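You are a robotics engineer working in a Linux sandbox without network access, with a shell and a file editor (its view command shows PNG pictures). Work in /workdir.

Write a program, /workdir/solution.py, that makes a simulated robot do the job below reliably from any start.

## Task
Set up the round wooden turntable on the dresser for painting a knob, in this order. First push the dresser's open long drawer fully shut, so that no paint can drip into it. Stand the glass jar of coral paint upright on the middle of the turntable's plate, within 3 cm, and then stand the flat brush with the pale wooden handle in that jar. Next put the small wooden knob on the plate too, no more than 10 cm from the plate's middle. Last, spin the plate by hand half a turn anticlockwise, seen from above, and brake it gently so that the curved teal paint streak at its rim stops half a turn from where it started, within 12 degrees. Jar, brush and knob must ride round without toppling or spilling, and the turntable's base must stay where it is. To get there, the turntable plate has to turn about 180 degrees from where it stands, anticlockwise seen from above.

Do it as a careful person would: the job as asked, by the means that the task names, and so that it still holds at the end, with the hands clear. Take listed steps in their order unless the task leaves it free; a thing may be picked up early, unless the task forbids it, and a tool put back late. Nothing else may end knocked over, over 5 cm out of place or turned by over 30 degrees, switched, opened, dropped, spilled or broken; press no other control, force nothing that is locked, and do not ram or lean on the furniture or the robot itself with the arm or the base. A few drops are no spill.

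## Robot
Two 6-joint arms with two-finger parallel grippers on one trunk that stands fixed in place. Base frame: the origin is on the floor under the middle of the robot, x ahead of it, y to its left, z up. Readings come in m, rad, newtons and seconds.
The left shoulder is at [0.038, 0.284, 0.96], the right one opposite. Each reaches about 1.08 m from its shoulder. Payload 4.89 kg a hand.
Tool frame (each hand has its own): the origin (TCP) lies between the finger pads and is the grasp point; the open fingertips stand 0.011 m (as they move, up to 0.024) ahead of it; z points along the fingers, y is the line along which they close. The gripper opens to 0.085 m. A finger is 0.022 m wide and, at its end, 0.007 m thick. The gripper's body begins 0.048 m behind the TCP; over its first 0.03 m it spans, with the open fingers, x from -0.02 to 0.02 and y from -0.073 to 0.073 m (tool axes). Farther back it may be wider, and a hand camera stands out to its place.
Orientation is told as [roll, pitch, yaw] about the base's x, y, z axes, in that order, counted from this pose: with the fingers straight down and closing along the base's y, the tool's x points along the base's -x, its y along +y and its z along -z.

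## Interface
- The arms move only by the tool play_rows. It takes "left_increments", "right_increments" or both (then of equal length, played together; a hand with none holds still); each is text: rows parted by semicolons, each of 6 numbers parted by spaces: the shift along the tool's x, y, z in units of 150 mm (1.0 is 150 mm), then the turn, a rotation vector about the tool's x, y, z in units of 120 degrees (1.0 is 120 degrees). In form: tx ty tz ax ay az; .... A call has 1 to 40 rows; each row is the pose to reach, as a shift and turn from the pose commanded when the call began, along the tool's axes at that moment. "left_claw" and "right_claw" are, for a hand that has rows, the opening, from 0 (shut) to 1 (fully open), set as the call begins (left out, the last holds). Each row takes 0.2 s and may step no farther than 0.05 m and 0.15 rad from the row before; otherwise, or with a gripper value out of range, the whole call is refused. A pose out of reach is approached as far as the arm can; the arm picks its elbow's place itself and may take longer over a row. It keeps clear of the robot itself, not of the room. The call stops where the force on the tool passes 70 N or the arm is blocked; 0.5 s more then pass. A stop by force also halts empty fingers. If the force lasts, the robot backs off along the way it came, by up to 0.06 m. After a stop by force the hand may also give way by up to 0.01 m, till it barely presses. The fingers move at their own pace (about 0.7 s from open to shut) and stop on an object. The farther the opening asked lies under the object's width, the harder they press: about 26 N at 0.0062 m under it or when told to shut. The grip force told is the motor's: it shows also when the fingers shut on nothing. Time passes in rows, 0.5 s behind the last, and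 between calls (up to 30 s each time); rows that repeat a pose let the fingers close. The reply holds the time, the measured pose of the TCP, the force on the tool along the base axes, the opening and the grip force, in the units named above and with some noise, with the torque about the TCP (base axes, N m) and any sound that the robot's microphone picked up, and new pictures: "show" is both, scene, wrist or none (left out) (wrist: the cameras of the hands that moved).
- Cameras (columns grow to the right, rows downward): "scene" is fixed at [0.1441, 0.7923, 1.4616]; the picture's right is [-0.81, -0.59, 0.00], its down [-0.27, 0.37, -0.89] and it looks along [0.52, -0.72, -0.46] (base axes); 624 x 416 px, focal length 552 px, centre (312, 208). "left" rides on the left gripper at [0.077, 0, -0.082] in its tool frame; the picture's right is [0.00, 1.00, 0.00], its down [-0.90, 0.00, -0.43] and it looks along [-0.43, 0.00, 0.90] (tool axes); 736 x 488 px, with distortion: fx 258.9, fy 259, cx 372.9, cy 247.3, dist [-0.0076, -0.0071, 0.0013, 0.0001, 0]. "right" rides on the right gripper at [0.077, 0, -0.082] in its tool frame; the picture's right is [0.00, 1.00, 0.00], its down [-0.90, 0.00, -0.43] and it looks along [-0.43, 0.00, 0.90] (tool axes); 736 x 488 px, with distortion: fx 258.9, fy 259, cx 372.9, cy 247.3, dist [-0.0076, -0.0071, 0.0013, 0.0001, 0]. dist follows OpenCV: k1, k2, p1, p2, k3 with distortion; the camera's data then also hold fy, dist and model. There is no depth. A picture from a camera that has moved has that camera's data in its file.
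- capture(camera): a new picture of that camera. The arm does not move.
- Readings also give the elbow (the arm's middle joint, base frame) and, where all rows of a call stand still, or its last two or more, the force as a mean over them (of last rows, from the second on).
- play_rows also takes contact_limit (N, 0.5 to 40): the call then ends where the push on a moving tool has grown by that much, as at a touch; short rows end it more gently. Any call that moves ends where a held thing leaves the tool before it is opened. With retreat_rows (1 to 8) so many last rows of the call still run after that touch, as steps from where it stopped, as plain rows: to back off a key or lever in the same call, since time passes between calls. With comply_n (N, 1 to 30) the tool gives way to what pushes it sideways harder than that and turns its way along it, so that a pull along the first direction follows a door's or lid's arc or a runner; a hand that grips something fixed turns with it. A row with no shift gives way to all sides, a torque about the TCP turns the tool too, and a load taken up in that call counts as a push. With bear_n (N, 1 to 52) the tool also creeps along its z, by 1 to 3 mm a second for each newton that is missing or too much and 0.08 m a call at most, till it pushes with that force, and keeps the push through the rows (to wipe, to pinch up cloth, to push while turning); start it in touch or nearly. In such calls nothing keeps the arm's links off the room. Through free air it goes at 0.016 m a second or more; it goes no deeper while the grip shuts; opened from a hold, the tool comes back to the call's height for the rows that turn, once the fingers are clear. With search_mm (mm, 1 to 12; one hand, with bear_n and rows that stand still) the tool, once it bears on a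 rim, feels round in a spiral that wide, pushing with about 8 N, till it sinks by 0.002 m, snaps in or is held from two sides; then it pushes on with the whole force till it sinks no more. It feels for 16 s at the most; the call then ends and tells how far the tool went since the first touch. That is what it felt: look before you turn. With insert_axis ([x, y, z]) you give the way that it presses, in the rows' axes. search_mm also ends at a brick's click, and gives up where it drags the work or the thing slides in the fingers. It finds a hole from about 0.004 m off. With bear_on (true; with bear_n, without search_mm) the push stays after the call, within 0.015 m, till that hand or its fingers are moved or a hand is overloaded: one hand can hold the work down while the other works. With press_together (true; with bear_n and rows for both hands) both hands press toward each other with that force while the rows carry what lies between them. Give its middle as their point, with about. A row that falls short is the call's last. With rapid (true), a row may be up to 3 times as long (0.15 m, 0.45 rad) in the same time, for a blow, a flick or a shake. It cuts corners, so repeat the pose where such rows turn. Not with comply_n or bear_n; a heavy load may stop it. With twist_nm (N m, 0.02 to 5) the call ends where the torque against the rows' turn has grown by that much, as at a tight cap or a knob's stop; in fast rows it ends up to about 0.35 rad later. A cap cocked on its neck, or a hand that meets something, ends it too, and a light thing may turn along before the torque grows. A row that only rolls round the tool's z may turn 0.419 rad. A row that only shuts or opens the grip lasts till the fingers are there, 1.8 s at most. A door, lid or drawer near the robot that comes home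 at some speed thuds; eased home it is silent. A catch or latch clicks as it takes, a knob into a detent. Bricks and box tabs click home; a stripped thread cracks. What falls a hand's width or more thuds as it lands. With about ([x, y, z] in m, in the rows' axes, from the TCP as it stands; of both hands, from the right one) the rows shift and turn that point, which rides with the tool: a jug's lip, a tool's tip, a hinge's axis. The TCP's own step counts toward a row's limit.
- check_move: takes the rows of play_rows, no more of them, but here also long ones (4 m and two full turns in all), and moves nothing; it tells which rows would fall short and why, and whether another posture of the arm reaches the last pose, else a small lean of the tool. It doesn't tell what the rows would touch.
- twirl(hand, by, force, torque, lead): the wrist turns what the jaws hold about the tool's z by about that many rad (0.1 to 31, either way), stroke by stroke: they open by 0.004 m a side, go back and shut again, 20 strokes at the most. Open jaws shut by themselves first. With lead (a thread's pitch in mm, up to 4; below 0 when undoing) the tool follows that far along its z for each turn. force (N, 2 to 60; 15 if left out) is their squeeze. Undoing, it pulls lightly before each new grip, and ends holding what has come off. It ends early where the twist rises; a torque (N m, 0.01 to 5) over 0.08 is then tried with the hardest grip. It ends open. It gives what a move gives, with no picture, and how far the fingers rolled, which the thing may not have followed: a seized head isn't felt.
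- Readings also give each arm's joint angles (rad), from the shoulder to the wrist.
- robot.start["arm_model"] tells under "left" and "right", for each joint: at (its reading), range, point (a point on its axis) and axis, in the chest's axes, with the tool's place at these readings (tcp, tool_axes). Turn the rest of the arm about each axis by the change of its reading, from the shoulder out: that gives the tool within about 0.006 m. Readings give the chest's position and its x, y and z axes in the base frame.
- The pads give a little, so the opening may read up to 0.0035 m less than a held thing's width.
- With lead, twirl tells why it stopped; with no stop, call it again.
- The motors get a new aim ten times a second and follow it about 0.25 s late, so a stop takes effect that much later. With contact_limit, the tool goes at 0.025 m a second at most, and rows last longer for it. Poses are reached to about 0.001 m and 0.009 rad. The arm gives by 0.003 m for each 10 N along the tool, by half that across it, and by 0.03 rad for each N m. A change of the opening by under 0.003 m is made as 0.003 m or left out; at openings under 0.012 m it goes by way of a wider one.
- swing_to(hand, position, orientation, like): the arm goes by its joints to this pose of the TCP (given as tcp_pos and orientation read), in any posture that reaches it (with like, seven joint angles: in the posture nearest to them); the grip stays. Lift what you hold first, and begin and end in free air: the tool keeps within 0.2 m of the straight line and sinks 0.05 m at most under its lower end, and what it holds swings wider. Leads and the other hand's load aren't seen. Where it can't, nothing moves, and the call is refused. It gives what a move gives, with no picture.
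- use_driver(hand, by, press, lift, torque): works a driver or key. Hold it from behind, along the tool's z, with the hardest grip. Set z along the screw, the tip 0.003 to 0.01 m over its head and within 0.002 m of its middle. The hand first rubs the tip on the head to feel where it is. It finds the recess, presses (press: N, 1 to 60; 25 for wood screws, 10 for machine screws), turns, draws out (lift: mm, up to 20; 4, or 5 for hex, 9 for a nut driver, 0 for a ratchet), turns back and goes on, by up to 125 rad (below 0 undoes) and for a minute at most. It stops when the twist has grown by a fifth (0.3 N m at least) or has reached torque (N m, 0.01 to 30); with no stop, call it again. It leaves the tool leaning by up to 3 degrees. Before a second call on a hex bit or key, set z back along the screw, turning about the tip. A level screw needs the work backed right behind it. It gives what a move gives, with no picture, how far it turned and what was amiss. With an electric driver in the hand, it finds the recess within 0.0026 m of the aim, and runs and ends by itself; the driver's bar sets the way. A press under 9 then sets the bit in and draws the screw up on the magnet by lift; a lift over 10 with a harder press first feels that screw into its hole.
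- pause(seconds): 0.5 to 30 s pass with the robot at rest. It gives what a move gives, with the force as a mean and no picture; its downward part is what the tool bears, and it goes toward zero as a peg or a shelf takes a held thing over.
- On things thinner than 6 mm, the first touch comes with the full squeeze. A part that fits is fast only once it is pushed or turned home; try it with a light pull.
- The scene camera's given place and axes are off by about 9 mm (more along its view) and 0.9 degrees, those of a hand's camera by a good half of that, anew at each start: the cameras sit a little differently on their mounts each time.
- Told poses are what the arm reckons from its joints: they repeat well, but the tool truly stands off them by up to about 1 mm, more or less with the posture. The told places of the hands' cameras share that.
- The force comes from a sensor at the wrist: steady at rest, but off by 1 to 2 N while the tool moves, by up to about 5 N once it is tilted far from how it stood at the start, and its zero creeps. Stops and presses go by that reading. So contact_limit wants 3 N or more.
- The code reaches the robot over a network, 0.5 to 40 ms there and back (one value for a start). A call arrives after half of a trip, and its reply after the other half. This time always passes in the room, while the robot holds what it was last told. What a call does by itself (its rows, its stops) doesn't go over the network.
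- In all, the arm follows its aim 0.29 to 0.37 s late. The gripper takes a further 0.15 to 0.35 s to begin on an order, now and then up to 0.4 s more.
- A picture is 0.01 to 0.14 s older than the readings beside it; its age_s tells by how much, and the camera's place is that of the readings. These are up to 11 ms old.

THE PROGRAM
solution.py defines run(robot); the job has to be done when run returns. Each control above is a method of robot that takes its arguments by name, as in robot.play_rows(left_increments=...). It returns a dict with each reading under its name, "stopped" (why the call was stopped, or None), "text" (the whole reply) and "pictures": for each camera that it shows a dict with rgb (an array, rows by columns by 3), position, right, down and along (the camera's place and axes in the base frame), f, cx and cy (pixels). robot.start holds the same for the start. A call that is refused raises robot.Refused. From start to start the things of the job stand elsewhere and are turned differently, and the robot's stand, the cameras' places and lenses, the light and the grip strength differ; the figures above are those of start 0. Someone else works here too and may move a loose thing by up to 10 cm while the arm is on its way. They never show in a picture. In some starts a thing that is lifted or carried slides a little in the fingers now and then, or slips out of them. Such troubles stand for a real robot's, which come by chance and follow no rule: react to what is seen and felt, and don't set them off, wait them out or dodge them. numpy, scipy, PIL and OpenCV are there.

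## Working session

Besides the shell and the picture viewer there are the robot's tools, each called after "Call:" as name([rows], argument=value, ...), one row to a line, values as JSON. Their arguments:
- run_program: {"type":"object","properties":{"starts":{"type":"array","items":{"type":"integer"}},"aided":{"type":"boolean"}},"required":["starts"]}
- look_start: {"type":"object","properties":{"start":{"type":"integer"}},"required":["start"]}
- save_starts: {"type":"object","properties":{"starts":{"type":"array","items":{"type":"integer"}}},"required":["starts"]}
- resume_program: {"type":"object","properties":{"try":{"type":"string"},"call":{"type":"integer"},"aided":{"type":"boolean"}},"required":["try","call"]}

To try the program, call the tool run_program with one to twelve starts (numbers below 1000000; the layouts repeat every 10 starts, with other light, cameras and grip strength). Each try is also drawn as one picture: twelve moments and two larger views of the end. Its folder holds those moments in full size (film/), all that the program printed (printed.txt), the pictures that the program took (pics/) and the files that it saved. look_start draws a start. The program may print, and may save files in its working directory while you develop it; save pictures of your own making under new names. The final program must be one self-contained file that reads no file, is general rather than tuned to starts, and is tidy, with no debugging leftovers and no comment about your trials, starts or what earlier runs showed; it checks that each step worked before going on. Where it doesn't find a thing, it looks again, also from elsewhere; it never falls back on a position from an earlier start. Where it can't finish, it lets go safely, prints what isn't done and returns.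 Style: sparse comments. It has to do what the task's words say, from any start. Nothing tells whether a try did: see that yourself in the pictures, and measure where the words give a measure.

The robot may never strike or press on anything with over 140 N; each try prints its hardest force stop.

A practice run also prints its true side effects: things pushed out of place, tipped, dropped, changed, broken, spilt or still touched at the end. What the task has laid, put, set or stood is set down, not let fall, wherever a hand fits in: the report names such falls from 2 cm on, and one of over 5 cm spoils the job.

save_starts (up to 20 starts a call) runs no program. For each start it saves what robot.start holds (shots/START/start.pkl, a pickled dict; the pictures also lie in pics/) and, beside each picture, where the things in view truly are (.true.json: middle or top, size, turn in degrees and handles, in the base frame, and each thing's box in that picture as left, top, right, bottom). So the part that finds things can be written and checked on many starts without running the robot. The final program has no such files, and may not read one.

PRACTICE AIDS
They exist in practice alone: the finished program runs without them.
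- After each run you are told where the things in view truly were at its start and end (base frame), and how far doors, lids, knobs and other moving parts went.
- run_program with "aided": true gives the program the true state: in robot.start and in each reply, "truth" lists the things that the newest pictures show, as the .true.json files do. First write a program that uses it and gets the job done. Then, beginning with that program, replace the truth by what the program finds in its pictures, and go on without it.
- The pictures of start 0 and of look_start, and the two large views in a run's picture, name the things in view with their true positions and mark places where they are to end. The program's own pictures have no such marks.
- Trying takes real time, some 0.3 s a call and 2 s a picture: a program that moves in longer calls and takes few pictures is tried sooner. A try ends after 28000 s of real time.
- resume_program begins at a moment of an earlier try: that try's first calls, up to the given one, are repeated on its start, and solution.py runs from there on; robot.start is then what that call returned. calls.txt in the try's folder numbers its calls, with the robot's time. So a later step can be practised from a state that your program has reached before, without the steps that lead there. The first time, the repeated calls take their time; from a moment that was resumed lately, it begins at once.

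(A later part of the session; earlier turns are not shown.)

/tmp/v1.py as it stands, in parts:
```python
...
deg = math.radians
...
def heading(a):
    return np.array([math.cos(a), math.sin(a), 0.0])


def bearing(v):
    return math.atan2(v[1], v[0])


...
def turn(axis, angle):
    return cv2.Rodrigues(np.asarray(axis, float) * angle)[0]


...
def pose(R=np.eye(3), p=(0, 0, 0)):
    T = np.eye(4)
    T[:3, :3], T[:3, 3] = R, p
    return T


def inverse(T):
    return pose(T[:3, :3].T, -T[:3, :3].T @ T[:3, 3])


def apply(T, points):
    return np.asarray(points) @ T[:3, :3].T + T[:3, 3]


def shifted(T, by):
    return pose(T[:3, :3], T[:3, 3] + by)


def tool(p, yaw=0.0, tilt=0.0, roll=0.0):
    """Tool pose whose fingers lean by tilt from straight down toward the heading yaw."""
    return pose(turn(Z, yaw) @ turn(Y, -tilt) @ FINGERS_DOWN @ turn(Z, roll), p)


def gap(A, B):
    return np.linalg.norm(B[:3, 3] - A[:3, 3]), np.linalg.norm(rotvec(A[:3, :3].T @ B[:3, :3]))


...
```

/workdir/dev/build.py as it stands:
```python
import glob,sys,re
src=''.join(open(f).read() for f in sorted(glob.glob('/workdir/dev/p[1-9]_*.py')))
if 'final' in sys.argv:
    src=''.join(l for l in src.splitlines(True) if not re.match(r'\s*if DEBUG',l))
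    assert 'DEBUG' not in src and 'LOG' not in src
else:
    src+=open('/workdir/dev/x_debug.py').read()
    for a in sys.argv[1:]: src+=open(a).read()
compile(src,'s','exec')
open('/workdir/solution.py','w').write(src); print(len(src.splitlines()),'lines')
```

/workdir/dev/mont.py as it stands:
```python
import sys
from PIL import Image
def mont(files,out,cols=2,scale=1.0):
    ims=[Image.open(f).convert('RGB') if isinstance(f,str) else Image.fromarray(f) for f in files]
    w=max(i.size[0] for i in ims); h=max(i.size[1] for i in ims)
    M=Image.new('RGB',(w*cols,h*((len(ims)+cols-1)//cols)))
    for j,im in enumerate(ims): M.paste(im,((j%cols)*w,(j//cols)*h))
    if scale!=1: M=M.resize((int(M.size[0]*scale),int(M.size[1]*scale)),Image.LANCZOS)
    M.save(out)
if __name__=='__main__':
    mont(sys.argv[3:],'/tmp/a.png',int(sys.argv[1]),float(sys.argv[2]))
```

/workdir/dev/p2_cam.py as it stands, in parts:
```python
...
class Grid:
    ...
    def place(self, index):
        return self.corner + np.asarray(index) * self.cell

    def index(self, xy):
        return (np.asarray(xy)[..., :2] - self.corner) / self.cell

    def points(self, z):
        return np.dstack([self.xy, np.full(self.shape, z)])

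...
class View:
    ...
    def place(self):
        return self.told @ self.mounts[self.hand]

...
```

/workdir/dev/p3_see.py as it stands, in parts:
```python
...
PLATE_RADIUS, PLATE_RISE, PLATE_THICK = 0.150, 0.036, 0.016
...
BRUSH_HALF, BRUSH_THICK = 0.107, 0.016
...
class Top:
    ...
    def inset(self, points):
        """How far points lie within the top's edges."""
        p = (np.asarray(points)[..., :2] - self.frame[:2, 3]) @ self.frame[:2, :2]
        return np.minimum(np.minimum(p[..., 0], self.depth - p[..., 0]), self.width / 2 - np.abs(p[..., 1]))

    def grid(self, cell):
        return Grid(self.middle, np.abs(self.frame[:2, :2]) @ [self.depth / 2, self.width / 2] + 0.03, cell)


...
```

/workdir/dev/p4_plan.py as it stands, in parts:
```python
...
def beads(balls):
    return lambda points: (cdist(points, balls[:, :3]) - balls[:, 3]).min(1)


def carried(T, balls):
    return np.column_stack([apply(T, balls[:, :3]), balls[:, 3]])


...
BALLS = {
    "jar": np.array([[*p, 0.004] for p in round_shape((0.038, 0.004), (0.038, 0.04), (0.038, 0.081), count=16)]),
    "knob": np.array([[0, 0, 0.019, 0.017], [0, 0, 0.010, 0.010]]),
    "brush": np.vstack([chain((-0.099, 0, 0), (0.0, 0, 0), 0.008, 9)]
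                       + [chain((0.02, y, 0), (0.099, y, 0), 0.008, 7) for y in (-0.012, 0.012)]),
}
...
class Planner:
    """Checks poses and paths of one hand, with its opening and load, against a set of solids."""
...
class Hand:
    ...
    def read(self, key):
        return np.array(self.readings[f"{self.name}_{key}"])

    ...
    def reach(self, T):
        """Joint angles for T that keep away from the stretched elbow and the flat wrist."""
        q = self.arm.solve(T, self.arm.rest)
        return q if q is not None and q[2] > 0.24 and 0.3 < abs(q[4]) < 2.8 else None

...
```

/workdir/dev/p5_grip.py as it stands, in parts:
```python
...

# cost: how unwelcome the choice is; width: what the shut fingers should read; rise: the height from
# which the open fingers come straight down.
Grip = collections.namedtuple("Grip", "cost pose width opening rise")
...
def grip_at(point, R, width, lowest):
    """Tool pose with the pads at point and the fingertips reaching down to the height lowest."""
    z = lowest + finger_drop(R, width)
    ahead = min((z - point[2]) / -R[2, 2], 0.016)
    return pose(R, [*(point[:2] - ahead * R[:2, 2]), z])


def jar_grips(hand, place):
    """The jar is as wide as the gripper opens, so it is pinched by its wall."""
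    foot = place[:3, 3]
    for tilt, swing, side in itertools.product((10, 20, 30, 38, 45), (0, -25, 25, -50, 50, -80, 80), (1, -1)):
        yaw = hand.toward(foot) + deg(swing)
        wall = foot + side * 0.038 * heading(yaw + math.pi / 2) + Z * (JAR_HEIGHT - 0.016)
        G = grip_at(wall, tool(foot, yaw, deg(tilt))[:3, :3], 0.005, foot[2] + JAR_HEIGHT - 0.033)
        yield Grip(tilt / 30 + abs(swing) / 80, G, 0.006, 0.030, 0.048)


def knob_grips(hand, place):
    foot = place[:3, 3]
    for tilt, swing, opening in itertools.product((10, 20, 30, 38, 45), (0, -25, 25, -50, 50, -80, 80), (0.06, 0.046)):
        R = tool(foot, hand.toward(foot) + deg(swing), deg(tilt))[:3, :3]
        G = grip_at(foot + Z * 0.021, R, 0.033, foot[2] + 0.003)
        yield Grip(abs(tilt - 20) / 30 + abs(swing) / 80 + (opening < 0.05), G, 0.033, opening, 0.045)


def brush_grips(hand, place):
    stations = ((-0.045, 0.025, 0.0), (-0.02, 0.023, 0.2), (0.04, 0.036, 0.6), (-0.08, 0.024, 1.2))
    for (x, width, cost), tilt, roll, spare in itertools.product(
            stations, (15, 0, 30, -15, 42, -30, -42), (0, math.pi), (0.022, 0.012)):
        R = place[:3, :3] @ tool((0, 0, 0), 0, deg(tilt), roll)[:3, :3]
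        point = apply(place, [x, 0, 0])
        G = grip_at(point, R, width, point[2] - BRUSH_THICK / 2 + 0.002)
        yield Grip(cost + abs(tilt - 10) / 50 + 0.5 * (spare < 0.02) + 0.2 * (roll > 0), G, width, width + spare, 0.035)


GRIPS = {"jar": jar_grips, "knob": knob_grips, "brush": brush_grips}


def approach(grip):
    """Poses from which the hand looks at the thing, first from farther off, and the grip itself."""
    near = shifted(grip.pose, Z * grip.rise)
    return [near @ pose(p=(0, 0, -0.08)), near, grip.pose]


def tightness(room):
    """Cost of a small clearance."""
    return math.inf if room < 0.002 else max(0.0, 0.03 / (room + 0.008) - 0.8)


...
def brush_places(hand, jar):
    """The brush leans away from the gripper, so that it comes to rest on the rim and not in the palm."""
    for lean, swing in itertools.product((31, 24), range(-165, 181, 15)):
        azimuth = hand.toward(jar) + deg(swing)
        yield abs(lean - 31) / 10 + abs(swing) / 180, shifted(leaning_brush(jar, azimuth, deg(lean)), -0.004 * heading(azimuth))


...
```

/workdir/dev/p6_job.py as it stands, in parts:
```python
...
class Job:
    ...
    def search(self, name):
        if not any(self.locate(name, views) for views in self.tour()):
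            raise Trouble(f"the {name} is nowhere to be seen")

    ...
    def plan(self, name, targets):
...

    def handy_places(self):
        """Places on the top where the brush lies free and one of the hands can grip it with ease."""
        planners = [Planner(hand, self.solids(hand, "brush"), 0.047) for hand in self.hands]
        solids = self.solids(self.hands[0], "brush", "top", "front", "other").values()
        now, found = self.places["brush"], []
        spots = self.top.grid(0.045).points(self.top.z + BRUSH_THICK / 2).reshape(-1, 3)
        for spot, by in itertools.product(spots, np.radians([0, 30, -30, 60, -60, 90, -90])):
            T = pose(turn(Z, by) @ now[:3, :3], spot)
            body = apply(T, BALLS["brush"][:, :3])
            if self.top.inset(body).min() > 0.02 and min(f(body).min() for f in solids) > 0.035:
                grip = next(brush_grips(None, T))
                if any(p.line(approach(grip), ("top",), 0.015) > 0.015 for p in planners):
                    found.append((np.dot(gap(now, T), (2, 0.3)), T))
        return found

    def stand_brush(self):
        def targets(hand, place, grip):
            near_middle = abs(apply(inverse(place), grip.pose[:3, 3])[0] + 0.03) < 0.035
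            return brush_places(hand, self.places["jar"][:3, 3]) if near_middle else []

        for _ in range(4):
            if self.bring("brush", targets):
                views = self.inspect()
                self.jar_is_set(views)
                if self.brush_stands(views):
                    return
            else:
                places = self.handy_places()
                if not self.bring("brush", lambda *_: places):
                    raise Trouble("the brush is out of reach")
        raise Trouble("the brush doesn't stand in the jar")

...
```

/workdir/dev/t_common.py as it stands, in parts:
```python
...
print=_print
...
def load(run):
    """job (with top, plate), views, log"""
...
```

```bash
cd /workdir/dev; python3 - <<'E'
s=open('p5_grip.py').read()
s=s.replace('''# cost: how unwelcome the choice is; width: what the shut fingers should read; rise: the height from
# which the open fingers come straight down.''','''# cost: how unwelcome the choice is; width: what the shut fingers should read; rise: the offset from
# which the open fingers come in.''')
s=s.replace("G, 0.006, 0.030, 0.048)","G, 0.006, 0.030, Z * 0.048)").replace("G, 0.033, opening, 0.045)","G, 0.033, opening, Z * 0.045)")
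old=s[s.index("def brush_grips("):s.index("GRIPS = {")]
new='''def brush_grips(hand, place):
    stations = ((-0.045, 0.025, 0.0), (-0.02, 0.023, 0.2), (0.035, 0.036, 0.6), (0.052, 0.036, 0.8), (-0.085, 0.023, 1.2))
    for (x, width, cost), tilt, roll, spare in itertools.product(
            stations, (12, 0, 23, -12, 33, -23, 42, -33, -42), (0, math.pi), (0.022, 0.012)):
        R = place[:3, :3] @ tool((0, 0, 0), 0, deg(tilt), roll)[:3, :3]
        point = apply(place, [x, 0, 0])
        G = grip_at(point, R, width, point[2] - BRUSH_THICK / 2 + 0.002)
        cost += abs(tilt - 10) / 50 + 0.5 * (spare < 0.02) + 0.2 * (roll > 0)
        yield Grip(cost, G, width, width + spare, 0.035 * R[:, 2] / R[2, 2])


'''
s=s.replace(old,new)
s=s.replace('''    near = shifted(grip.pose, Z * grip.rise)
    return [near @ pose(p=(0, 0, -0.08)), near, grip.pose]''','''    near = shifted(grip.pose, grip.rise)
    return [shifted(near, -0.075 * near[:3, 2] - 0.025 * X), near, grip.pose]''')
open('p5_grip.py','w').write(s)
s=open('p6_job.py').read()
old=s[s.index("    def handy_places("):s.index("    def stand_brush(")]
new='''    def handy_places(self):
        """Places on the top where the brush lies free and one of the hands can grip it with ease."""
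        planners = [Planner(hand, self.solids(hand, "brush"), 0.047) for hand in self.hands]
        solids = self.solids(self.hands[0], "brush", "top", "front", "other").values()
        now, found = self.places["brush"], []
        spots = self.top.grid(0.03).points(self.top.z + BRUSH_THICK / 2).reshape(-1, 3)
        for spot, yaw in itertools.product(spots, np.radians(np.arange(0, 360, 20))):
            T = pose(turn(Z, yaw), spot)
            body = apply(T, BALLS["brush"][:, :3])
            if self.top.inset(body).min() > 0.02 and min(f(body).min() for f in solids) > 0.025:
                grip = next(brush_grips(None, T))
                room = max(p.room(grip.pose, ("top",)) for p in planners if p.hand.reach(approach(grip)[0]) is not None) if 0 else \\
                    max(min(p.room(G, ("top",)) for G in approach(grip)) for p in planners)
                if room > 0.012:
                    found.append((np.dot(gap(now, T), (2, 0.3)) + tightness(room), T))
        return found

'''
new=new.replace('''max(p.room(grip.pose, ("top",)) for p in planners if p.hand.reach(approach(grip)[0]) is not None) if 0 else \\
                    ''','')
s=s.replace(old,new)
open('p6_job.py','w').write(s)
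E
cat > t_mc.py <<'E'
from t_common import *
import multiprocessing as mp
RUN={0:'009_start0',1:'009_start1',2:'009_start2',3:'008_start3',4:'009_start4',5:'009_start5',6:'009_start6',7:'009_start7',8:'009_start8',9:'009_start9'}
def brush_t(j): return lambda hand, place, grip: brush_places(hand, j.places["jar"][:3, 3]) if abs(apply(inverse(place), grip.pose[:3, 3])[0] + 0.03) < 0.035 else []
def world(seed):
    rng=np.random.default_rng(seed); i=seed%10
    j,V,L=load(RUN[i]); j.places=dict(L[12]['places']); j.places['jar']=pose(p=j.plate)
    for h in j.hands: h.aim=h.home
    while seed>=10:
        p=j.plate+rng.uniform(.19,.30)*heading(deg(rng.uniform(-100,5))); p[2]=j.top.z+.008
        if rng.random()<.25: p+=rng.uniform(.03,.1)*heading(rng.uniform(0,7))
        T=pose(turn(Z,rng.uniform(0,2*math.pi)),p); b=carried(T,BALLS['brush'])
        if (np.linalg.norm(b[:,:2]-j.plate[:2],axis=1)-b[:,3]-PLATE_RADIUS).min()>-.007 and (j.top.inset(b[:,:3])-b[:,3]).min()>0.002 and (beads(j.clutter)(b[:,:3])-b[:,3]).min()>.005 and np.linalg.norm(b[:,:3]-j.places['knob'][:3,3],axis=1).min()>.04:
            j.places['brush']=T; break
    return j
def one(seed):
    j=world(seed); t=time.time(); T=j.places['brush']; b=carried(T,BALLS['brush'])
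    s='%d tx %.2f rel %s yaw %d gap %.3f: '%(seed,j.plate[0],(T[:2,3]-j.plate[:2]).round(2),math.degrees(bearing(T[:3,0])),(np.linalg.norm(b[:,:2]-j.plate[:2],axis=1)-b[:,3]-PLATE_RADIUS).min())
    out=[]
    for k in range(3):
        p=j.plan('brush',brush_t(j))
        if p: out.append('direct %.1f'%p.cost); break
        H=j.handy_places(); p=j.plan('brush',lambda *_:H)
        if not p: out.append('NONE'); break
        out.append('reloc %.1f'%p.cost); j.places['brush']=p.place
    return s+' '.join(out)+' %.0fs'%(time.time()-t)
if __name__=='__main__':
    seeds=eval(sys.argv[1])
    with mp.Pool(2) as P: R=P.map(one,seeds,1)
    for r in R:
        if 'reloc' in r or 'NONE' in r: print(r)
    print(len(R),'direct',sum('reloc' not in r and 'NONE' not in r for r in R),'none',sum('NONE' in r for r in R))
E
export OMP_NUM_THREADS=1 OPENBLAS_NUM_THREADS=1; time python3 t_mc.py "range(110)"
```

```text
1 tx 0.71 rel [0.19 0.  ] yaw -71 gap 0.025: reloc 4.0 direct 0.6 7s
5 tx 0.76 rel [ 0.24 -0.15] yaw 162 gap 0.028: reloc 3.0 direct 0.4 3s
6 tx 0.66 rel [ 0.18 -0.06] yaw -98 gap 0.020: reloc 2.8 direct 0.3 4s
10 tx 0.71 rel [0.24 0.  ] yaw 121 gap 0.034: reloc 1.7 direct 0.3 4s
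12 tx 0.76 rel [0.18 0.02] yaw 82 gap 0.022: NONE 3s
13 tx 0.76 rel [ 0.28 -0.05] yaw 94 gap 0.106: NONE 3s
16 tx 0.66 rel [0.31 0.03] yaw -109 gap 0.109: reloc 2.4 direct 0.3 4s
19 tx 0.71 rel [ 0.24 -0.01] yaw 21 gap -0.006: reloc 1.1 direct 0.5 5s
20 tx 0.71 rel [ 0.07 -0.15] yaw 25 gap 0.002: reloc 3.0 direct 0.5 4s
25 tx 0.76 rel [ 0.18 -0.13] yaw -75 gap 0.004: NONE 3s
29 tx 0.71 rel [-0.03 -0.2 ] yaw 136 gap -0.002: reloc 0.9 direct 0.3 10s
32 tx 0.76 rel [0.27 0.01] yaw -118 gap 0.062: reloc 3.0 direct 0.3 5s
39 tx 0.71 rel [ 0.24 -0.09] yaw 173 gap -0.002: reloc 1.7 direct 0.3 5s
45 tx 0.76 rel [ 0.18 -0.18] yaw -67 gap 0.009: NONE 3s
54 tx 0.71 rel [ 0.25 -0.14] yaw 138 gap 0.024: reloc 2.4 direct 0.3 7s
55 tx 0.76 rel [ 0.23 -0.06] yaw -88 gap 0.075: NONE 3s
60 tx 0.71 rel [0.3  0.02] yaw 115 gap 0.107: reloc 2.4 direct 0.3 3s
62 tx 0.76 rel [ 0.24 -0.09] yaw 103 gap 0.046: NONE 3s
63 tx 0.76 rel [0.26 0.08] yaw 62 gap 0.058: reloc 3.4 direct 0.6 3s
69 tx 0.71 rel [ 0.17 -0.09] yaw -105 gap 0.027: reloc 2.6 direct 0.3 5s
70 tx 0.71 rel [ 0.09 -0.15] yaw -129 gap 0.007: reloc 2.9 direct 0.3 4s
72 tx 0.76 rel [ 0.13 -0.26] yaw 162 gap 0.064: reloc 3.4 direct 0.4 4s
74 tx 0.71 rel [ 0.25 -0.14] yaw -79 gap 0.079: reloc 2.6 direct 0.4 4s
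76 tx 0.66 rel [0.28 0.02] yaw -100 gap 0.101: reloc 1.9 direct 0.3 3s
84 tx 0.71 rel [ 0.2  -0.08] yaw 101 gap 0.009: reloc 2.1 direct 0.3 5s
91 tx 0.71 rel [ 0.22 -0.02] yaw 105 gap 0.038: reloc 2.4 direct 0.3 4s
95 tx 0.76 rel [ 0.15 -0.16] yaw -87 gap -0.003: reloc 2.1 direct 0.4 8s
96 tx 0.66 rel [ 0.32 -0.11] yaw 83 gap 0.156: NONE 3s
101 tx 0.71 rel [ 0.22 -0.01] yaw 131 gap -0.000: reloc 2.0 direct 0.3 4s
104 tx 0.71 rel [ 0.22 -0.11] yaw -88 gap 0.057: reloc 1.8 direct 0.4 5s
105 tx 0.76 rel [0.2  0.04] yaw 74 gap 0.021: NONE 3s
109 tx 0.71 rel [ 0.24 -0.05] yaw 119 gap 0.030: reloc 2.1 direct 0.3 4s
110 direct 78 none 8
real	1m21.071s
user	2m33.428s
sys	0m3.472s
```

```bash
cd /workdir/dev; python3 build.py; cat > tr.sh <<'E'
#!/bin/bash
# summary of notable lines of a run
for d in /workdir/runs/$1_start*; do echo "== $(basename $d)"; python3 - $d/trace.txt <<'P'
import sys,re
for l in open(sys.argv[1]):
    m=re.search(r'err \[(.*?)\]',l)
    if m and max(abs(float(v)) for v in m.group(1).split())>=6: print(l.rstrip()[:150])
    elif 'None' in l or 'left the tool' in l or 'Stopped' in l or 'again' in l or 'Error' in l: print(l.rstrip()[:150])
    elif 'set down' in l and abs(float(l.split()[-1].strip('[]') or l.split()[-2]))>3.5: print(l.rstrip())
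P
done
E
chmod +x tr.sh
```

```text
1595 lines
```

Call:
run_program(starts=[11,15,26,20,22,23,24,27,28,29,31,35], aided=true)

```text
start 11: the program crashed; ended at 158 s after 93 calls; force stops 0; side effects: none; picture: runs/010_start11/film.png
truly, at the start (base frame, m): middle dresser drawer middle [0.688, -0.05, 0.544], slid to 0.1 (shut 0.0, open 0.3); mixing jar middle [0.947, 0.307, 0.948], turned 175.0 degrees; turntable top [0.71, -0.05, 0.941], turned -90.0 degrees; flat brush middle [0.902, -0.049, 0.913], turned -71.0 degrees; wooden knob middle [0.887, 0.108, 0.92], turned -32.0 degrees; turntable plate middle [0.71, -0.05, 0.933], turned to -0.0 degrees (shut 0.0, open 360.0)
truly, at the end (base frame, m): middle dresser drawer middle [0.788, -0.05, 0.544], slid to -0.0 (shut 0.0, open 0.3); mixing jar middle [0.712, -0.051, 0.984], turned 148.0 degrees; turntable top [0.71, -0.05, 0.941], turned -90.0 degrees; flat brush middle [0.748, -0.058, 1.034], turned 170.0 degrees; wooden knob middle [0.887, 0.108, 0.92], turned -32.0 degrees; turntable plate middle [0.71, -0.05, 0.933], turned to 0.2 degrees (shut 0.0, open 360.0); cotton rag middle [0.816, -0.411, 0.916], its own corners [[0.834, -0.401, 0.907], [0.922, -0.463, 0.906], [0.782, -0.526, 0.933], [0.71, -0.322, 0.908]], 52% lying open; left top drawer pull middle [0.603, 0.17, 0.759], turned to 0.0 degrees (shut 0.0, open 100.0); right top drawer pull middle [0.603, -0.27, 0.759], turned to 0.0 degrees (shut 0.0, open 100.0)
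truly, parts that move: middle dresser drawer slides from 0 (shut) to 300 (open) mm: 100 at the start, -0 to 100 on the way, -0 at the end; turntable plate turns from 0 (shut) to 360 (open) degrees: -0 at the start, -0 to 0.3 on the way, 0.2 at the end; left top drawer pull turns from 0 (shut) to 100 (open) degrees: 0 at the start, 0 to 0 on the way, 0 at the end; right top drawer pull turns from 0 (shut) to 100 (open) degrees: 0 at the start, 0 to 0 on the way, 0 at the end; left top dresser drawer slides from 0 (shut) to 300 (open) mm: 0 at the start, 0 to 0 on the way, 0 at the end; right top dresser drawer slides from 0 (shut) to 300 (open) mm: 0 at the start, 0 to 0 on the way, 0 at the end; left middle drawer pull turns from 0 (shut) to 100 (open) degrees: 0 at the start, 0 to 0 on the way, 0 at the end; right middle drawer pull turns from 0 (shut) to 100 (open) degrees: 0 at the start, 0 to 0 on the way, 0 at the end
Traceback (most recent call last):
  File "solution.py", line 1589, in run
    _run(robot)
    ~~~~^^^^^^^
  File "solution.py", line 1542, in run
    steps[0][1]()
    ~~~~~~~~~~~^^
  File "solution.py", line 1454, in stand_brush
    if self.brush_stands(views):
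       ~~~~~~~~~~~~~~~~~^^^^^^^
  File "solution.py", line 1427, in brush_stands
    return self.note("brush", find_brush_in_jar(views, self.places["jar"][:3, 3], self.covers("brush", "plate", "jar")))
                                                       ~~~~~~~~~~~^^^^^^^
KeyError: 'jar'

start 15: the program crashed; ended at 154 s after 93 calls; force stops 0; side effects: none; picture: runs/010_start15/film.png
truly, at the start (base frame, m): middle dresser drawer middle [0.738, 0.0, 0.544], slid to 0.1 (shut 0.0, open 0.3); mixing jar middle [1.046, 0.356, 0.948], turned 51.0 degrees; turntable top [0.76, 0.0, 0.941], turned -90.0 degrees; flat brush middle [0.998, -0.147, 0.913], turned 163.0 degrees; wooden knob middle [0.764, 0.272, 0.92], turned 82.0 degrees; turntable plate middle [0.76, 0.0, 0.933], turned to -0.0 degrees (shut 0.0, open 360.0)
truly, at the end (base frame, m): middle dresser drawer middle [0.838, 0.0, 0.544], slid to -0.0 (shut 0.0, open 0.3); mixing jar middle [0.762, 0.001, 0.984], turned 24.0 degrees; turntable top [0.76, 0.0, 0.941], turned -89.0 degrees; flat brush middle [0.798, 0.004, 1.034], turned -175.0 degrees; wooden knob middle [0.764, 0.272, 0.92], turned 82.0 degrees; turntable plate middle [0.76, 0.0, 0.933], turned to 1.1 degrees (shut 0.0, open 360.0); cotton rag middle [0.866, -0.361, 0.916], its own corners [[0.884, -0.351, 0.907], [0.972, -0.413, 0.906], [0.832, -0.476, 0.933], [0.76, -0.272, 0.908]], 52% lying open; right top drawer pull middle [0.653, -0.22, 0.759], turned to 0.0 degrees (shut 0.0, open 100.0)
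truly, parts that move: middle dresser drawer slides from 0 (shut) to 300 (open) mm: 100 at the start, -0 to 100 on the way, -0 at the end; turntable plate turns from 0 (shut) to 360 (open) degrees: -0 at the start, -0 to 1.1 on the way, 1.1 at the end; left top drawer pull turns from 0 (shut) to 100 (open) degrees: 0 at the start, 0 to 0 on the way, 0 at the end; right top drawer pull turns from 0 (shut) to 100 (open) degrees: 0 at the start, 0 to 0 on the way, 0 at the end; right top dresser drawer slides from 0 (shut) to 300 (open) mm: 0 at the start, 0 to 0 on the way, 0 at the end; left top dresser drawer slides from 0 (shut) to 300 (open) mm: 0 at the start, 0 to 0 on the way, 0 at the end; left middle drawer pull turns from 0 (shut) to 100 (open) degrees: 0 at the start, 0 to 0 on the way, 0 at the end; right middle drawer pull turns from 0 (shut) to 100 (open) degrees: 0 at the start, 0 to 0 on the way, 0 at the end
Traceback (most recent call last):
  File "solution.py", line 1589, in run
    _run(robot)
    ~~~~^^^^^^^
  File "solution.py", line 1542, in run
    steps[0][1]()
    ~~~~~~~~~~~^^
  File "solution.py", line 1454, in stand_brush
    if self.brush_stands(views):
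       ~~~~~~~~~~~~~~~~~^^^^^^^
  File "solution.py", line 1427, in brush_stands
    return self.note("brush", find_brush_in_jar(views, self.places["jar"][:3, 3], self.covers("brush", "plate", "jar")))
                                                       ~~~~~~~~~~~^^^^^^^
KeyError: 'jar'

start 26: the program ran to its end; ended at 211 s after 130 calls; force stops 0; side effects: none; picture: runs/010_start26/film.png
truly, at the start (base frame, m): middle dresser drawer middle [0.638, 0.0, 0.544], slid to 0.1 (shut 0.0, open 0.3); mixing jar middle [0.803, 0.405, 0.948], turned 0.0 degrees; turntable top [0.66, 0.0, 0.941], turned -90.0 degrees; flat brush middle [0.836, -0.059, 0.913], turned -99.0 degrees; wooden knob middle [0.783, 0.316, 0.92], turned 74.0 degrees; turntable plate middle [0.66, 0.0, 0.933], turned to -0.0 degrees (shut 0.0, open 360.0)
truly, at the end (base frame, m): middle dresser drawer middle [0.738, 0.0, 0.544], slid to -0.0 (shut 0.0, open 0.3); mixing jar middle [0.659, 0.0, 0.984], turned 143.0 degrees; turntable top [0.66, 0.0, 0.941], turned 90.0 degrees; flat brush middle [0.63, -0.022, 1.034], turned 37.0 degrees; wooden knob middle [0.721, -0.047, 0.956], turned -134.0 degrees; turntable plate middle [0.66, 0.0, 0.933], turned to 179.7 degrees (shut 0.0, open 360.0)
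truly, parts that move: middle dresser drawer slides from 0 (shut) to 300 (open) mm: 100 at the start, -0 to 100 on the way, -0 at the end; turntable plate turns from 0 (shut) to 360 (open) degrees: -0 at the start, -0 to 179.8 on the way, 179.7 at the end; right top drawer pull turns from 0 (shut) to 100 (open) degrees: 0 at the start, 0 to 0 on the way, 0 at the end; left top drawer pull turns from 0 (shut) to 100 (open) degrees: 0 at the start, 0 to 0 on the way, 0 at the end; right top dresser drawer slides from 0 (shut) to 300 (open) mm: 0 at the start, 0 to 0 on the way, 0 at the end; left top dresser drawer slides from 0 (shut) to 300 (open) mm: 0 at the start, 0 to 0 on the way, 0 at the end; right middle drawer pull turns from 0 (shut) to 100 (open) degrees: 0 at the start, 0 to 0 on the way, 0 at the end; left middle drawer pull turns from 0 (shut) to 100 (open) degrees: 0 at the start, 0 to 0 on the way, 0 at the end

start 20: the program ran to its end; ended at 180 s after 111 calls; force stops 0; side effects: none; picture: runs/010_start20/film.png
truly, at the start (base frame, m): middle dresser drawer middle [0.688, 0.0, 0.544], slid to 0.1 (shut 0.0, open 0.3); mixing jar middle [1.026, 0.295, 0.948], turned 147.0 degrees; turntable top [0.71, 0.0, 0.941], turned -90.0 degrees; flat brush middle [0.97, -0.151, 0.913], turned -37.0 degrees; wooden knob middle [0.769, 0.457, 0.92], turned -159.0 degrees; turntable plate middle [0.71, 0.0, 0.933], turned to -0.0 degrees (shut 0.0, open 360.0)
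truly, at the end (base frame, m): middle dresser drawer middle [0.788, 0.0, 0.544], slid to -0.0 (shut 0.0, open 0.3); mixing jar middle [0.711, -0.002, 0.984], turned -67.0 degrees; turntable top [0.71, 0.0, 0.941], turned 89.0 degrees; flat brush middle [0.678, -0.016, 1.034], turned 23.0 degrees; wooden knob middle [0.773, -0.044, 0.956], turned -17.0 degrees; turntable plate middle [0.71, 0.0, 0.933], turned to 179.4 degrees (shut 0.0, open 360.0)
truly, parts that move: middle dresser drawer slides from 0 (shut) to 300 (open) mm: 100 at the start, -0 to 100 on the way, -0 at the end; turntable plate turns from 0 (shut) to 360 (open) degrees: -0 at the start, -0 to 179.8 on the way, 179.4 at the end; left top drawer pull turns from 0 (shut) to 100 (open) degrees: 0 at the start, 0 to 0 on the way, 0 at the end; right top drawer pull turns from 0 (shut) to 100 (open) degrees: 0 at the start, 0 to 0 on the way, 0 at the end; left top dresser drawer slides from 0 (shut) to 300 (open) mm: 0 at the start, 0 to 0 on the way, 0 at the end; right top dresser drawer slides from 0 (shut) to 300 (open) mm: 0 at the start, 0 to 0 on the way, 0 at the end; left middle drawer pull turns from 0 (shut) to 100 (open) degrees: 0 at the start, 0 to 0 on the way, 0 at the end; right middle drawer pull turns from 0 (shut) to 100 (open) degrees: 0 at the start, 0 to 0 on the way, 0 at the end

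start 22: the program ran to its end; ended at 180 s after 111 calls; force stops 0; side effects: none; picture: runs/010_start22/film.png
truly, at the start (base frame, m): middle dresser drawer middle [0.738, 0.0, 0.544], slid to 0.1 (shut 0.0, open 0.3); mixing jar middle [0.871, 0.457, 0.948], turned -95.0 degrees; turntable top [0.76, 0.0, 0.941], turned -90.0 degrees; flat brush middle [0.87, -0.179, 0.913], turned -16.0 degrees; wooden knob middle [0.684, 0.327, 0.92], turned -23.0 degrees; turntable plate middle [0.76, 0.0, 0.933], turned to -0.0 degrees (shut 0.0, open 360.0)
truly, at the end (base frame, m): middle dresser drawer middle [0.838, 0.0, 0.544], slid to -0.0 (shut 0.0, open 0.3); mixing jar middle [0.761, 0.0, 0.984], turned 47.0 degrees; turntable top [0.76, 0.0, 0.941], turned 89.0 degrees; flat brush middle [0.731, -0.021, 1.034], turned 35.0 degrees; wooden knob middle [0.824, -0.042, 0.956], turned 133.0 degrees; turntable plate middle [0.76, 0.0, 0.933], turned to 179.0 degrees (shut 0.0, open 360.0)
truly, parts that move: middle dresser drawer slides from 0 (shut) to 300 (open) mm: 100 at the start, -0 to 100 on the way, -0 at the end; turntable plate turns from 0 (shut) to 360 (open) degrees: -0 at the start, -0.1 to 179 on the way, 179 at the end; left top drawer pull turns from 0 (shut) to 100 (open) degrees: 0 at the start, 0 to 0 on the way, 0 at the end; right top drawer pull turns from 0 (shut) to 100 (open) degrees: 0 at the start, 0 to 0 on the way, 0 at the end; left top dresser drawer slides from 0 (shut) to 300 (open) mm: 0 at the start, 0 to 0 on the way, 0 at the end; right top dresser drawer slides from 0 (shut) to 300 (open) mm: 0 at the start, 0 to 0 on the way, 0 at the end; left middle drawer pull turns from 0 (shut) to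 100 (open) degrees: 0 at the start, 0 to 0.1 on the way, 0.1 at the end; right middle drawer pull turns from 0 (shut) to 100 (open) degrees: 0 at the start, 0 to 0.1 on the way, 0.1 at the end

start 23: the program ran to its end; ended at 182 s after 113 calls; force stops 0; side effects: none; picture: runs/010_start23/film.png
truly, at the start (base frame, m): middle dresser drawer middle [0.738, 0.0, 0.544], slid to 0.1 (shut 0.0, open 0.3); mixing jar middle [0.833, 0.479, 0.948], turned 74.0 degrees; turntable top [0.76, 0.0, 0.941], turned -90.0 degrees; flat brush middle [0.812, -0.23, 0.913], turned 0.0 degrees; wooden knob middle [0.755, 0.226, 0.92], turned 65.0 degrees; turntable plate middle [0.76, 0.0, 0.933], turned to -0.0 degrees (shut 0.0, open 360.0)
truly, at the end (base frame, m): middle dresser drawer middle [0.838, 0.0, 0.544], slid to -0.0 (shut 0.0, open 0.3); mixing jar middle [0.756, 0.0, 0.984], turned -141.0 degrees; turntable top [0.76, 0.0, 0.941], turned 89.0 degrees; flat brush middle [0.726, -0.02, 1.034], turned 35.0 degrees; wooden knob middle [0.823, -0.044, 0.956], turned -132.0 degrees; turntable plate middle [0.76, 0.0, 0.933], turned to 178.8 degrees (shut 0.0, open 360.0)
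truly, parts that move: middle dresser drawer slides from 0 (shut) to 300 (open) mm: 100 at the start, -0 to 100 on the way, -0 at the end; turntable plate turns from 0 (shut) to 360 (open) degrees: -0 at the start, -0 to 178.8 on the way, 178.8 at the end; right top drawer pull turns from 0 (shut) to 100 (open) degrees: 0 at the start, 0 to 0 on the way, 0 at the end; left top drawer pull turns from 0 (shut) to 100 (open) degrees: 0 at the start, 0 to 0 on the way, 0 at the end; right top dresser drawer slides from 0 (shut) to 300 (open) mm: 0 at the start, 0 to 0 on the way, 0 at the end; left top dresser drawer slides from 0 (shut) to 300 (open) mm: 0 at the start, 0 to 0 on the way, 0 at the end; right middle drawer pull turns from 0 (shut) to 100 (open) degrees: 0 at the start, 0 to 0.1 on the way, 0 at the end; left middle drawer pull turns from 0 (shut) to 100 (open) degrees: 0 at the start, 0 to 0.1 on the way, 0 at the end

start 24: the program ran to its end; ended at 184 s after 110 calls; force stops 0; side effects: none; picture: runs/010_start24/film.png
truly, at the start (base frame, m): middle dresser drawer middle [0.688, 0.05, 0.544], slid to 0.1 (shut 0.0, open 0.3); mixing jar middle [0.674, 0.35, 0.948], turned 131.0 degrees; turntable top [0.71, 0.05, 0.941], turned -90.0 degrees; flat brush middle [0.713, -0.146, 0.913], turned 0.0 degrees; wooden knob middle [0.745, 0.509, 0.92], turned -63.0 degrees; turntable plate middle [0.71, 0.05, 0.933], turned to -0.0 degrees (shut 0.0, open 360.0)
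truly, at the end (base frame, m): middle dresser drawer middle [0.788, 0.05, 0.544], slid to -0.0 (shut 0.0, open 0.3); mixing jar middle [0.71, 0.049, 0.984], turned -74.0 degrees; turntable top [0.71, 0.05, 0.941], turned 91.0 degrees; flat brush middle [0.679, 0.069, 1.035], turned -36.0 degrees; wooden knob middle [0.778, 0.012, 0.956], turned 81.0 degrees; turntable plate middle [0.71, 0.05, 0.933], turned to 181.2 degrees (shut 0.0, open 360.0)
truly, parts that move: middle dresser drawer slides from 0 (shut) to 300 (open) mm: 100 at the start, -0 to 100 on the way, -0 at the end; turntable plate turns from 0 (shut) to 360 (open) degrees: -0 at the start, -0.1 to 181.2 on the way, 181.2 at the end; right top drawer pull turns from 0 (shut) to 100 (open) degrees: 0 at the start, 0 to 0 on the way, 0 at the end; left top drawer pull turns from 0 (shut) to 100 (open) degrees: 0 at the start, 0 to 0 on the way, 0 at the end; right top dresser drawer slides from 0 (shut) to 300 (open) mm: 0 at the start, 0 to 0 on the way, 0 at the end; left top dresser drawer slides from 0 (shut) to 300 (open) mm: 0 at the start, 0 to 0 on the way, 0 at the end; right middle drawer pull turns from 0 (shut) to 100 (open) degrees: 0 at the start, 0 to 0.1 on the way, 0 at the end; bottom dresser drawer slides from 0 (shut) to 300 (open) mm: 0 at the start, 0 to 0 on the way, 0 at the end

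start 27: the program ran to its end; ended at 180 s after 112 calls; force stops 0; side effects: none; picture: runs/010_start27/film.png
truly, at the start (base frame, m): middle dresser drawer middle [0.638, 0.0, 0.544], slid to 0.1 (shut 0.0, open 0.3); mixing jar middle [0.973, 0.345, 0.948], turned 10.0 degrees; turntable top [0.66, 0.0, 0.941], turned -90.0 degrees; flat brush middle [0.825, -0.138, 0.913], turned 94.0 degrees; wooden knob middle [0.895, 0.436, 0.92], turned -37.0 degrees; turntable plate middle [0.66, 0.0, 0.933], turned to -0.0 degrees (shut 0.0, open 360.0)
truly, at the end (base frame, m): middle dresser drawer middle [0.738, 0.0, 0.544], slid to -0.0 (shut 0.0, open 0.3); mixing jar middle [0.66, 0.0, 0.984], turned -177.0 degrees; turntable top [0.66, 0.0, 0.941], turned 88.0 degrees; flat brush middle [0.624, -0.005, 1.034], turned 8.0 degrees; wooden knob middle [0.726, -0.047, 0.956], turned 106.0 degrees; turntable plate middle [0.66, 0.0, 0.933], turned to 178.4 degrees (shut 0.0, open 360.0)
truly, parts that move: middle dresser drawer slides from 0 (shut) to 300 (open) mm: 100 at the start, -0 to 100 on the way, -0 at the end; turntable plate turns from 0 (shut) to 360 (open) degrees: -0 at the start, -1.2 to 178.6 on the way, 178.4 at the end; right top drawer pull turns from 0 (shut) to 100 (open) degrees: 0 at the start, 0 to 0 on the way, 0 at the end; left top drawer pull turns from 0 (shut) to 100 (open) degrees: 0 at the start, 0 to 0 on the way, 0 at the end; right top dresser drawer slides from 0 (shut) to 300 (open) mm: 0 at the start, 0 to 0 on the way, 0 at the end; left top dresser drawer slides from 0 (shut) to 300 (open) mm: 0 at the start, 0 to 0 on the way, 0 at the end; left middle drawer pull turns from 0 (shut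) to 100 (open) degrees: 0 at the start, 0 to 0 on the way, 0 at the end; right middle drawer pull turns from 0 (shut) to 100 (open) degrees: 0 at the start, 0 to 0 on the way, 0 at the end

start 28: the program ran to its end; ended at 176 s after 110 calls; force stops 0; side effects: none; picture: runs/010_start28/film.png
truly, at the start (base frame, m): middle dresser drawer middle [0.638, 0.0, 0.544], slid to 0.1 (shut 0.0, open 0.3); mixing jar middle [0.705, 0.398, 0.948], turned 122.0 degrees; turntable top [0.66, 0.0, 0.941], turned -90.0 degrees; flat brush middle [0.721, -0.185, 0.913], turned 174.0 degrees; wooden knob middle [0.61, 0.43, 0.92], turned 19.0 degrees; turntable plate middle [0.66, 0.0, 0.933], turned to -0.0 degrees (shut 0.0, open 360.0)
truly, at the end (base frame, m): middle dresser drawer middle [0.738, 0.0, 0.544], slid to -0.0 (shut 0.0, open 0.3); mixing jar middle [0.655, 0.0, 0.984], turned -90.0 degrees; turntable top [0.66, 0.0, 0.941], turned 90.0 degrees; flat brush middle [0.619, -0.007, 1.034], turned 11.0 degrees; wooden knob middle [0.724, -0.047, 0.956], turned 163.0 degrees; turntable plate middle [0.66, 0.0, 0.933], turned to 180.3 degrees (shut 0.0, open 360.0)
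truly, parts that move: middle dresser drawer slides from 0 (shut) to 300 (open) mm: 100 at the start, -0 to 100 on the way, -0 at the end; turntable plate turns from 0 (shut) to 360 (open) degrees: -0 at the start, -0 to 180.3 on the way, 180.3 at the end; right top drawer pull turns from 0 (shut) to 100 (open) degrees: 0 at the start, 0 to 0 on the way, 0 at the end; left top drawer pull turns from 0 (shut) to 100 (open) degrees: 0 at the start, 0 to 0 on the way, 0 at the end; right top dresser drawer slides from 0 (shut) to 300 (open) mm: 0 at the start, 0 to 0 on the way, 0 at the end; left top dresser drawer slides from 0 (shut) to 300 (open) mm: 0 at the start, 0 to 0 on the way, 0 at the end; right middle drawer pull turns from 0 (shut) to 100 (open) degrees: 0 at the start, 0 to 0 on the way, 0 at the end; left middle drawer pull turns from 0 (shut) to 100 (open) degrees: 0 at the start, 0 to 0 on the way, 0 at the end

start 29: the program ran to its end; ended at 180 s after 110 calls; force stops 0; side effects: none; picture: runs/010_start29/film.png
truly, at the start (base frame, m): middle dresser drawer middle [0.688, 0.0, 0.544], slid to 0.1 (shut 0.0, open 0.3); mixing jar middle [0.805, 0.236, 0.948], turned -132.0 degrees; turntable top [0.71, 0.0, 0.941], turned -90.0 degrees; flat brush middle [0.768, -0.227, 0.913], turned -9.0 degrees; wooden knob middle [0.643, 0.463, 0.92], turned 59.0 degrees; turntable plate middle [0.71, 0.0, 0.933], turned to -0.0 degrees (shut 0.0, open 360.0)
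truly, at the end (base frame, m): middle dresser drawer middle [0.788, 0.0, 0.544], slid to -0.0 (shut 0.0, open 0.3); mixing jar middle [0.71, 0.0, 0.984], turned 30.0 degrees; turntable top [0.71, 0.0, 0.941], turned 92.0 degrees; flat brush middle [0.681, 0.022, 1.035], turned -37.0 degrees; wooden knob middle [0.78, -0.037, 0.956], turned -156.0 degrees; turntable plate middle [0.71, 0.0, 0.933], turned to 181.9 degrees (shut 0.0, open 360.0)
truly, parts that move: middle dresser drawer slides from 0 (shut) to 300 (open) mm: 100 at the start, -0 to 100 on the way, -0 at the end; turntable plate turns from 0 (shut) to 360 (open) degrees: -0 at the start, -0.1 to 182.2 on the way, 181.9 at the end; left top drawer pull turns from 0 (shut) to 100 (open) degrees: 0 at the start, 0 to 0 on the way, 0 at the end; right top drawer pull turns from 0 (shut) to 100 (open) degrees: 0 at the start, 0 to 0 on the way, 0 at the end; left top dresser drawer slides from 0 (shut) to 300 (open) mm: 0 at the start, 0 to 0 on the way, 0 at the end; right top dresser drawer slides from 0 (shut) to 300 (open) mm: 0 at the start, 0 to 0 on the way, 0 at the end; left middle drawer pull turns from 0 (shut) to 100 (open) degrees: 0 at the start, 0 to 0.1 on the way, 0 at the end; right middle drawer pull turns from 0 (shut) to 100 (open) degrees: 0 at the start, 0 to 0.1 on the way, 0 at the end

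start 31: the program crashed; ended at 156 s after 92 calls; force stops 0; side effects: none; picture: runs/010_start31/film.png
truly, at the start (base frame, m): middle dresser drawer middle [0.688, -0.05, 0.544], slid to 0.1 (shut 0.0, open 0.3); mixing jar middle [0.947, 0.307, 0.948], turned 175.0 degrees; turntable top [0.71, -0.05, 0.941], turned -90.0 degrees; flat brush middle [0.902, -0.049, 0.913], turned -71.0 degrees; wooden knob middle [0.887, 0.108, 0.92], turned -32.0 degrees; turntable plate middle [0.71, -0.05, 0.933], turned to -0.0 degrees (shut 0.0, open 360.0)
truly, at the end (base frame, m): middle dresser drawer middle [0.788, -0.05, 0.544], slid to -0.0 (shut 0.0, open 0.3); mixing jar middle [0.71, -0.05, 0.984], turned 149.0 degrees; turntable top [0.71, -0.05, 0.941], turned -90.0 degrees; flat brush middle [0.747, -0.055, 1.034], turned 171.0 degrees; wooden knob middle [0.887, 0.108, 0.92], turned -32.0 degrees; turntable plate middle [0.71, -0.05, 0.933], turned to 0.4 degrees (shut 0.0, open 360.0); cotton rag middle [0.816, -0.411, 0.916], its own corners [[0.834, -0.401, 0.907], [0.922, -0.463, 0.906], [0.782, -0.526, 0.933], [0.71, -0.322, 0.908]], 52% lying open; left top drawer pull middle [0.603, 0.17, 0.759], turned to 0.0 degrees (shut 0.0, open 100.0); right top drawer pull middle [0.603, -0.27, 0.759], turned to 0.0 degrees (shut 0.0, open 100.0)
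truly, parts that move: middle dresser drawer slides from 0 (shut) to 300 (open) mm: 100 at the start, -0 to 100 on the way, -0 at the end; turntable plate turns from 0 (shut) to 360 (open) degrees: -0 at the start, -0 to 0.4 on the way, 0.4 at the end; left top drawer pull turns from 0 (shut) to 100 (open) degrees: 0 at the start, 0 to 0 on the way, 0 at the end; right top drawer pull turns from 0 (shut) to 100 (open) degrees: 0 at the start, 0 to 0 on the way, 0 at the end; left top dresser drawer slides from 0 (shut) to 300 (open) mm: 0 at the start, 0 to 0 on the way, 0 at the end; right top dresser drawer slides from 0 (shut) to 300 (open) mm: 0 at the start, 0 to 0 on the way, 0 at the end; left middle drawer pull turns from 0 (shut) to 100 (open) degrees: 0 at the start, 0 to 0 on the way, 0 at the end; right middle drawer pull turns from 0 (shut) to 100 (open) degrees: 0 at the start, 0 to 0 on the way, 0 at the end
Traceback (most recent call last):
  File "solution.py", line 1589, in run
    _run(robot)
    ~~~~^^^^^^^
  File "solution.py", line 1542, in run
    steps[0][1]()
    ~~~~~~~~~~~^^
  File "solution.py", line 1454, in stand_brush
    if self.brush_stands(views):
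       ~~~~~~~~~~~~~~~~~^^^^^^^
  File "solution.py", line 1427, in brush_stands
    return self.note("brush", find_brush_in_jar(views, self.places["jar"][:3, 3], self.covers("brush", "plate", "jar")))
                                                       ~~~~~~~~~~~^^^^^^^
KeyError: 'jar'

start 35: the program ran to its end; ended at 224 s after 130 calls; force stops 0; side effects: none; picture: runs/010_start35/film.png
truly, at the start (base frame, m): middle dresser drawer middle [0.738, 0.0, 0.544], slid to 0.1 (shut 0.0, open 0.3); mixing jar middle [1.046, 0.356, 0.948], turned 51.0 degrees; turntable top [0.76, 0.0, 0.941], turned -90.0 degrees; flat brush middle [0.998, -0.147, 0.913], turned 163.0 degrees; wooden knob middle [0.764, 0.272, 0.92], turned 82.0 degrees; turntable plate middle [0.76, 0.0, 0.933], turned to -0.0 degrees (shut 0.0, open 360.0)
truly, at the end (base frame, m): middle dresser drawer middle [0.838, 0.0, 0.544], slid to -0.0 (shut 0.0, open 0.3); mixing jar middle [0.76, -0.001, 0.984], turned -157.0 degrees; turntable top [0.76, 0.0, 0.941], turned 91.0 degrees; flat brush middle [0.724, -0.006, 1.034], turned 7.0 degrees; wooden knob middle [0.826, -0.04, 0.956], turned -117.0 degrees; turntable plate middle [0.76, 0.0, 0.933], turned to 180.7 degrees (shut 0.0, open 360.0)
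truly, parts that move: middle dresser drawer slides from 0 (shut) to 300 (open) mm: 100 at the start, -0 to 100 on the way, -0 at the end; turntable plate turns from 0 (shut) to 360 (open) degrees: -0 at the start, -0 to 180.7 on the way, 180.7 at the end; left top drawer pull turns from 0 (shut) to 100 (open) degrees: 0 at the start, 0 to 0 on the way, 0 at the end; right top drawer pull turns from 0 (shut) to 100 (open) degrees: 0 at the start, 0 to 0 on the way, 0 at the end; left top dresser drawer slides from 0 (shut) to 300 (open) mm: 0 at the start, 0 to 0 on the way, 0 at the end; right top dresser drawer slides from 0 (shut) to 300 (open) mm: 0 at the start, 0 to 0 on the way, 0 at the end; left middle drawer pull turns from 0 (shut) to 100 (open) degrees: 0 at the start, 0 to 0.1 on the way, 0 at the end; right middle drawer pull turns from 0 (shut) to 100 (open) degrees: 0 at the start, 0 to 0.1 on the way, 0 at the end
```

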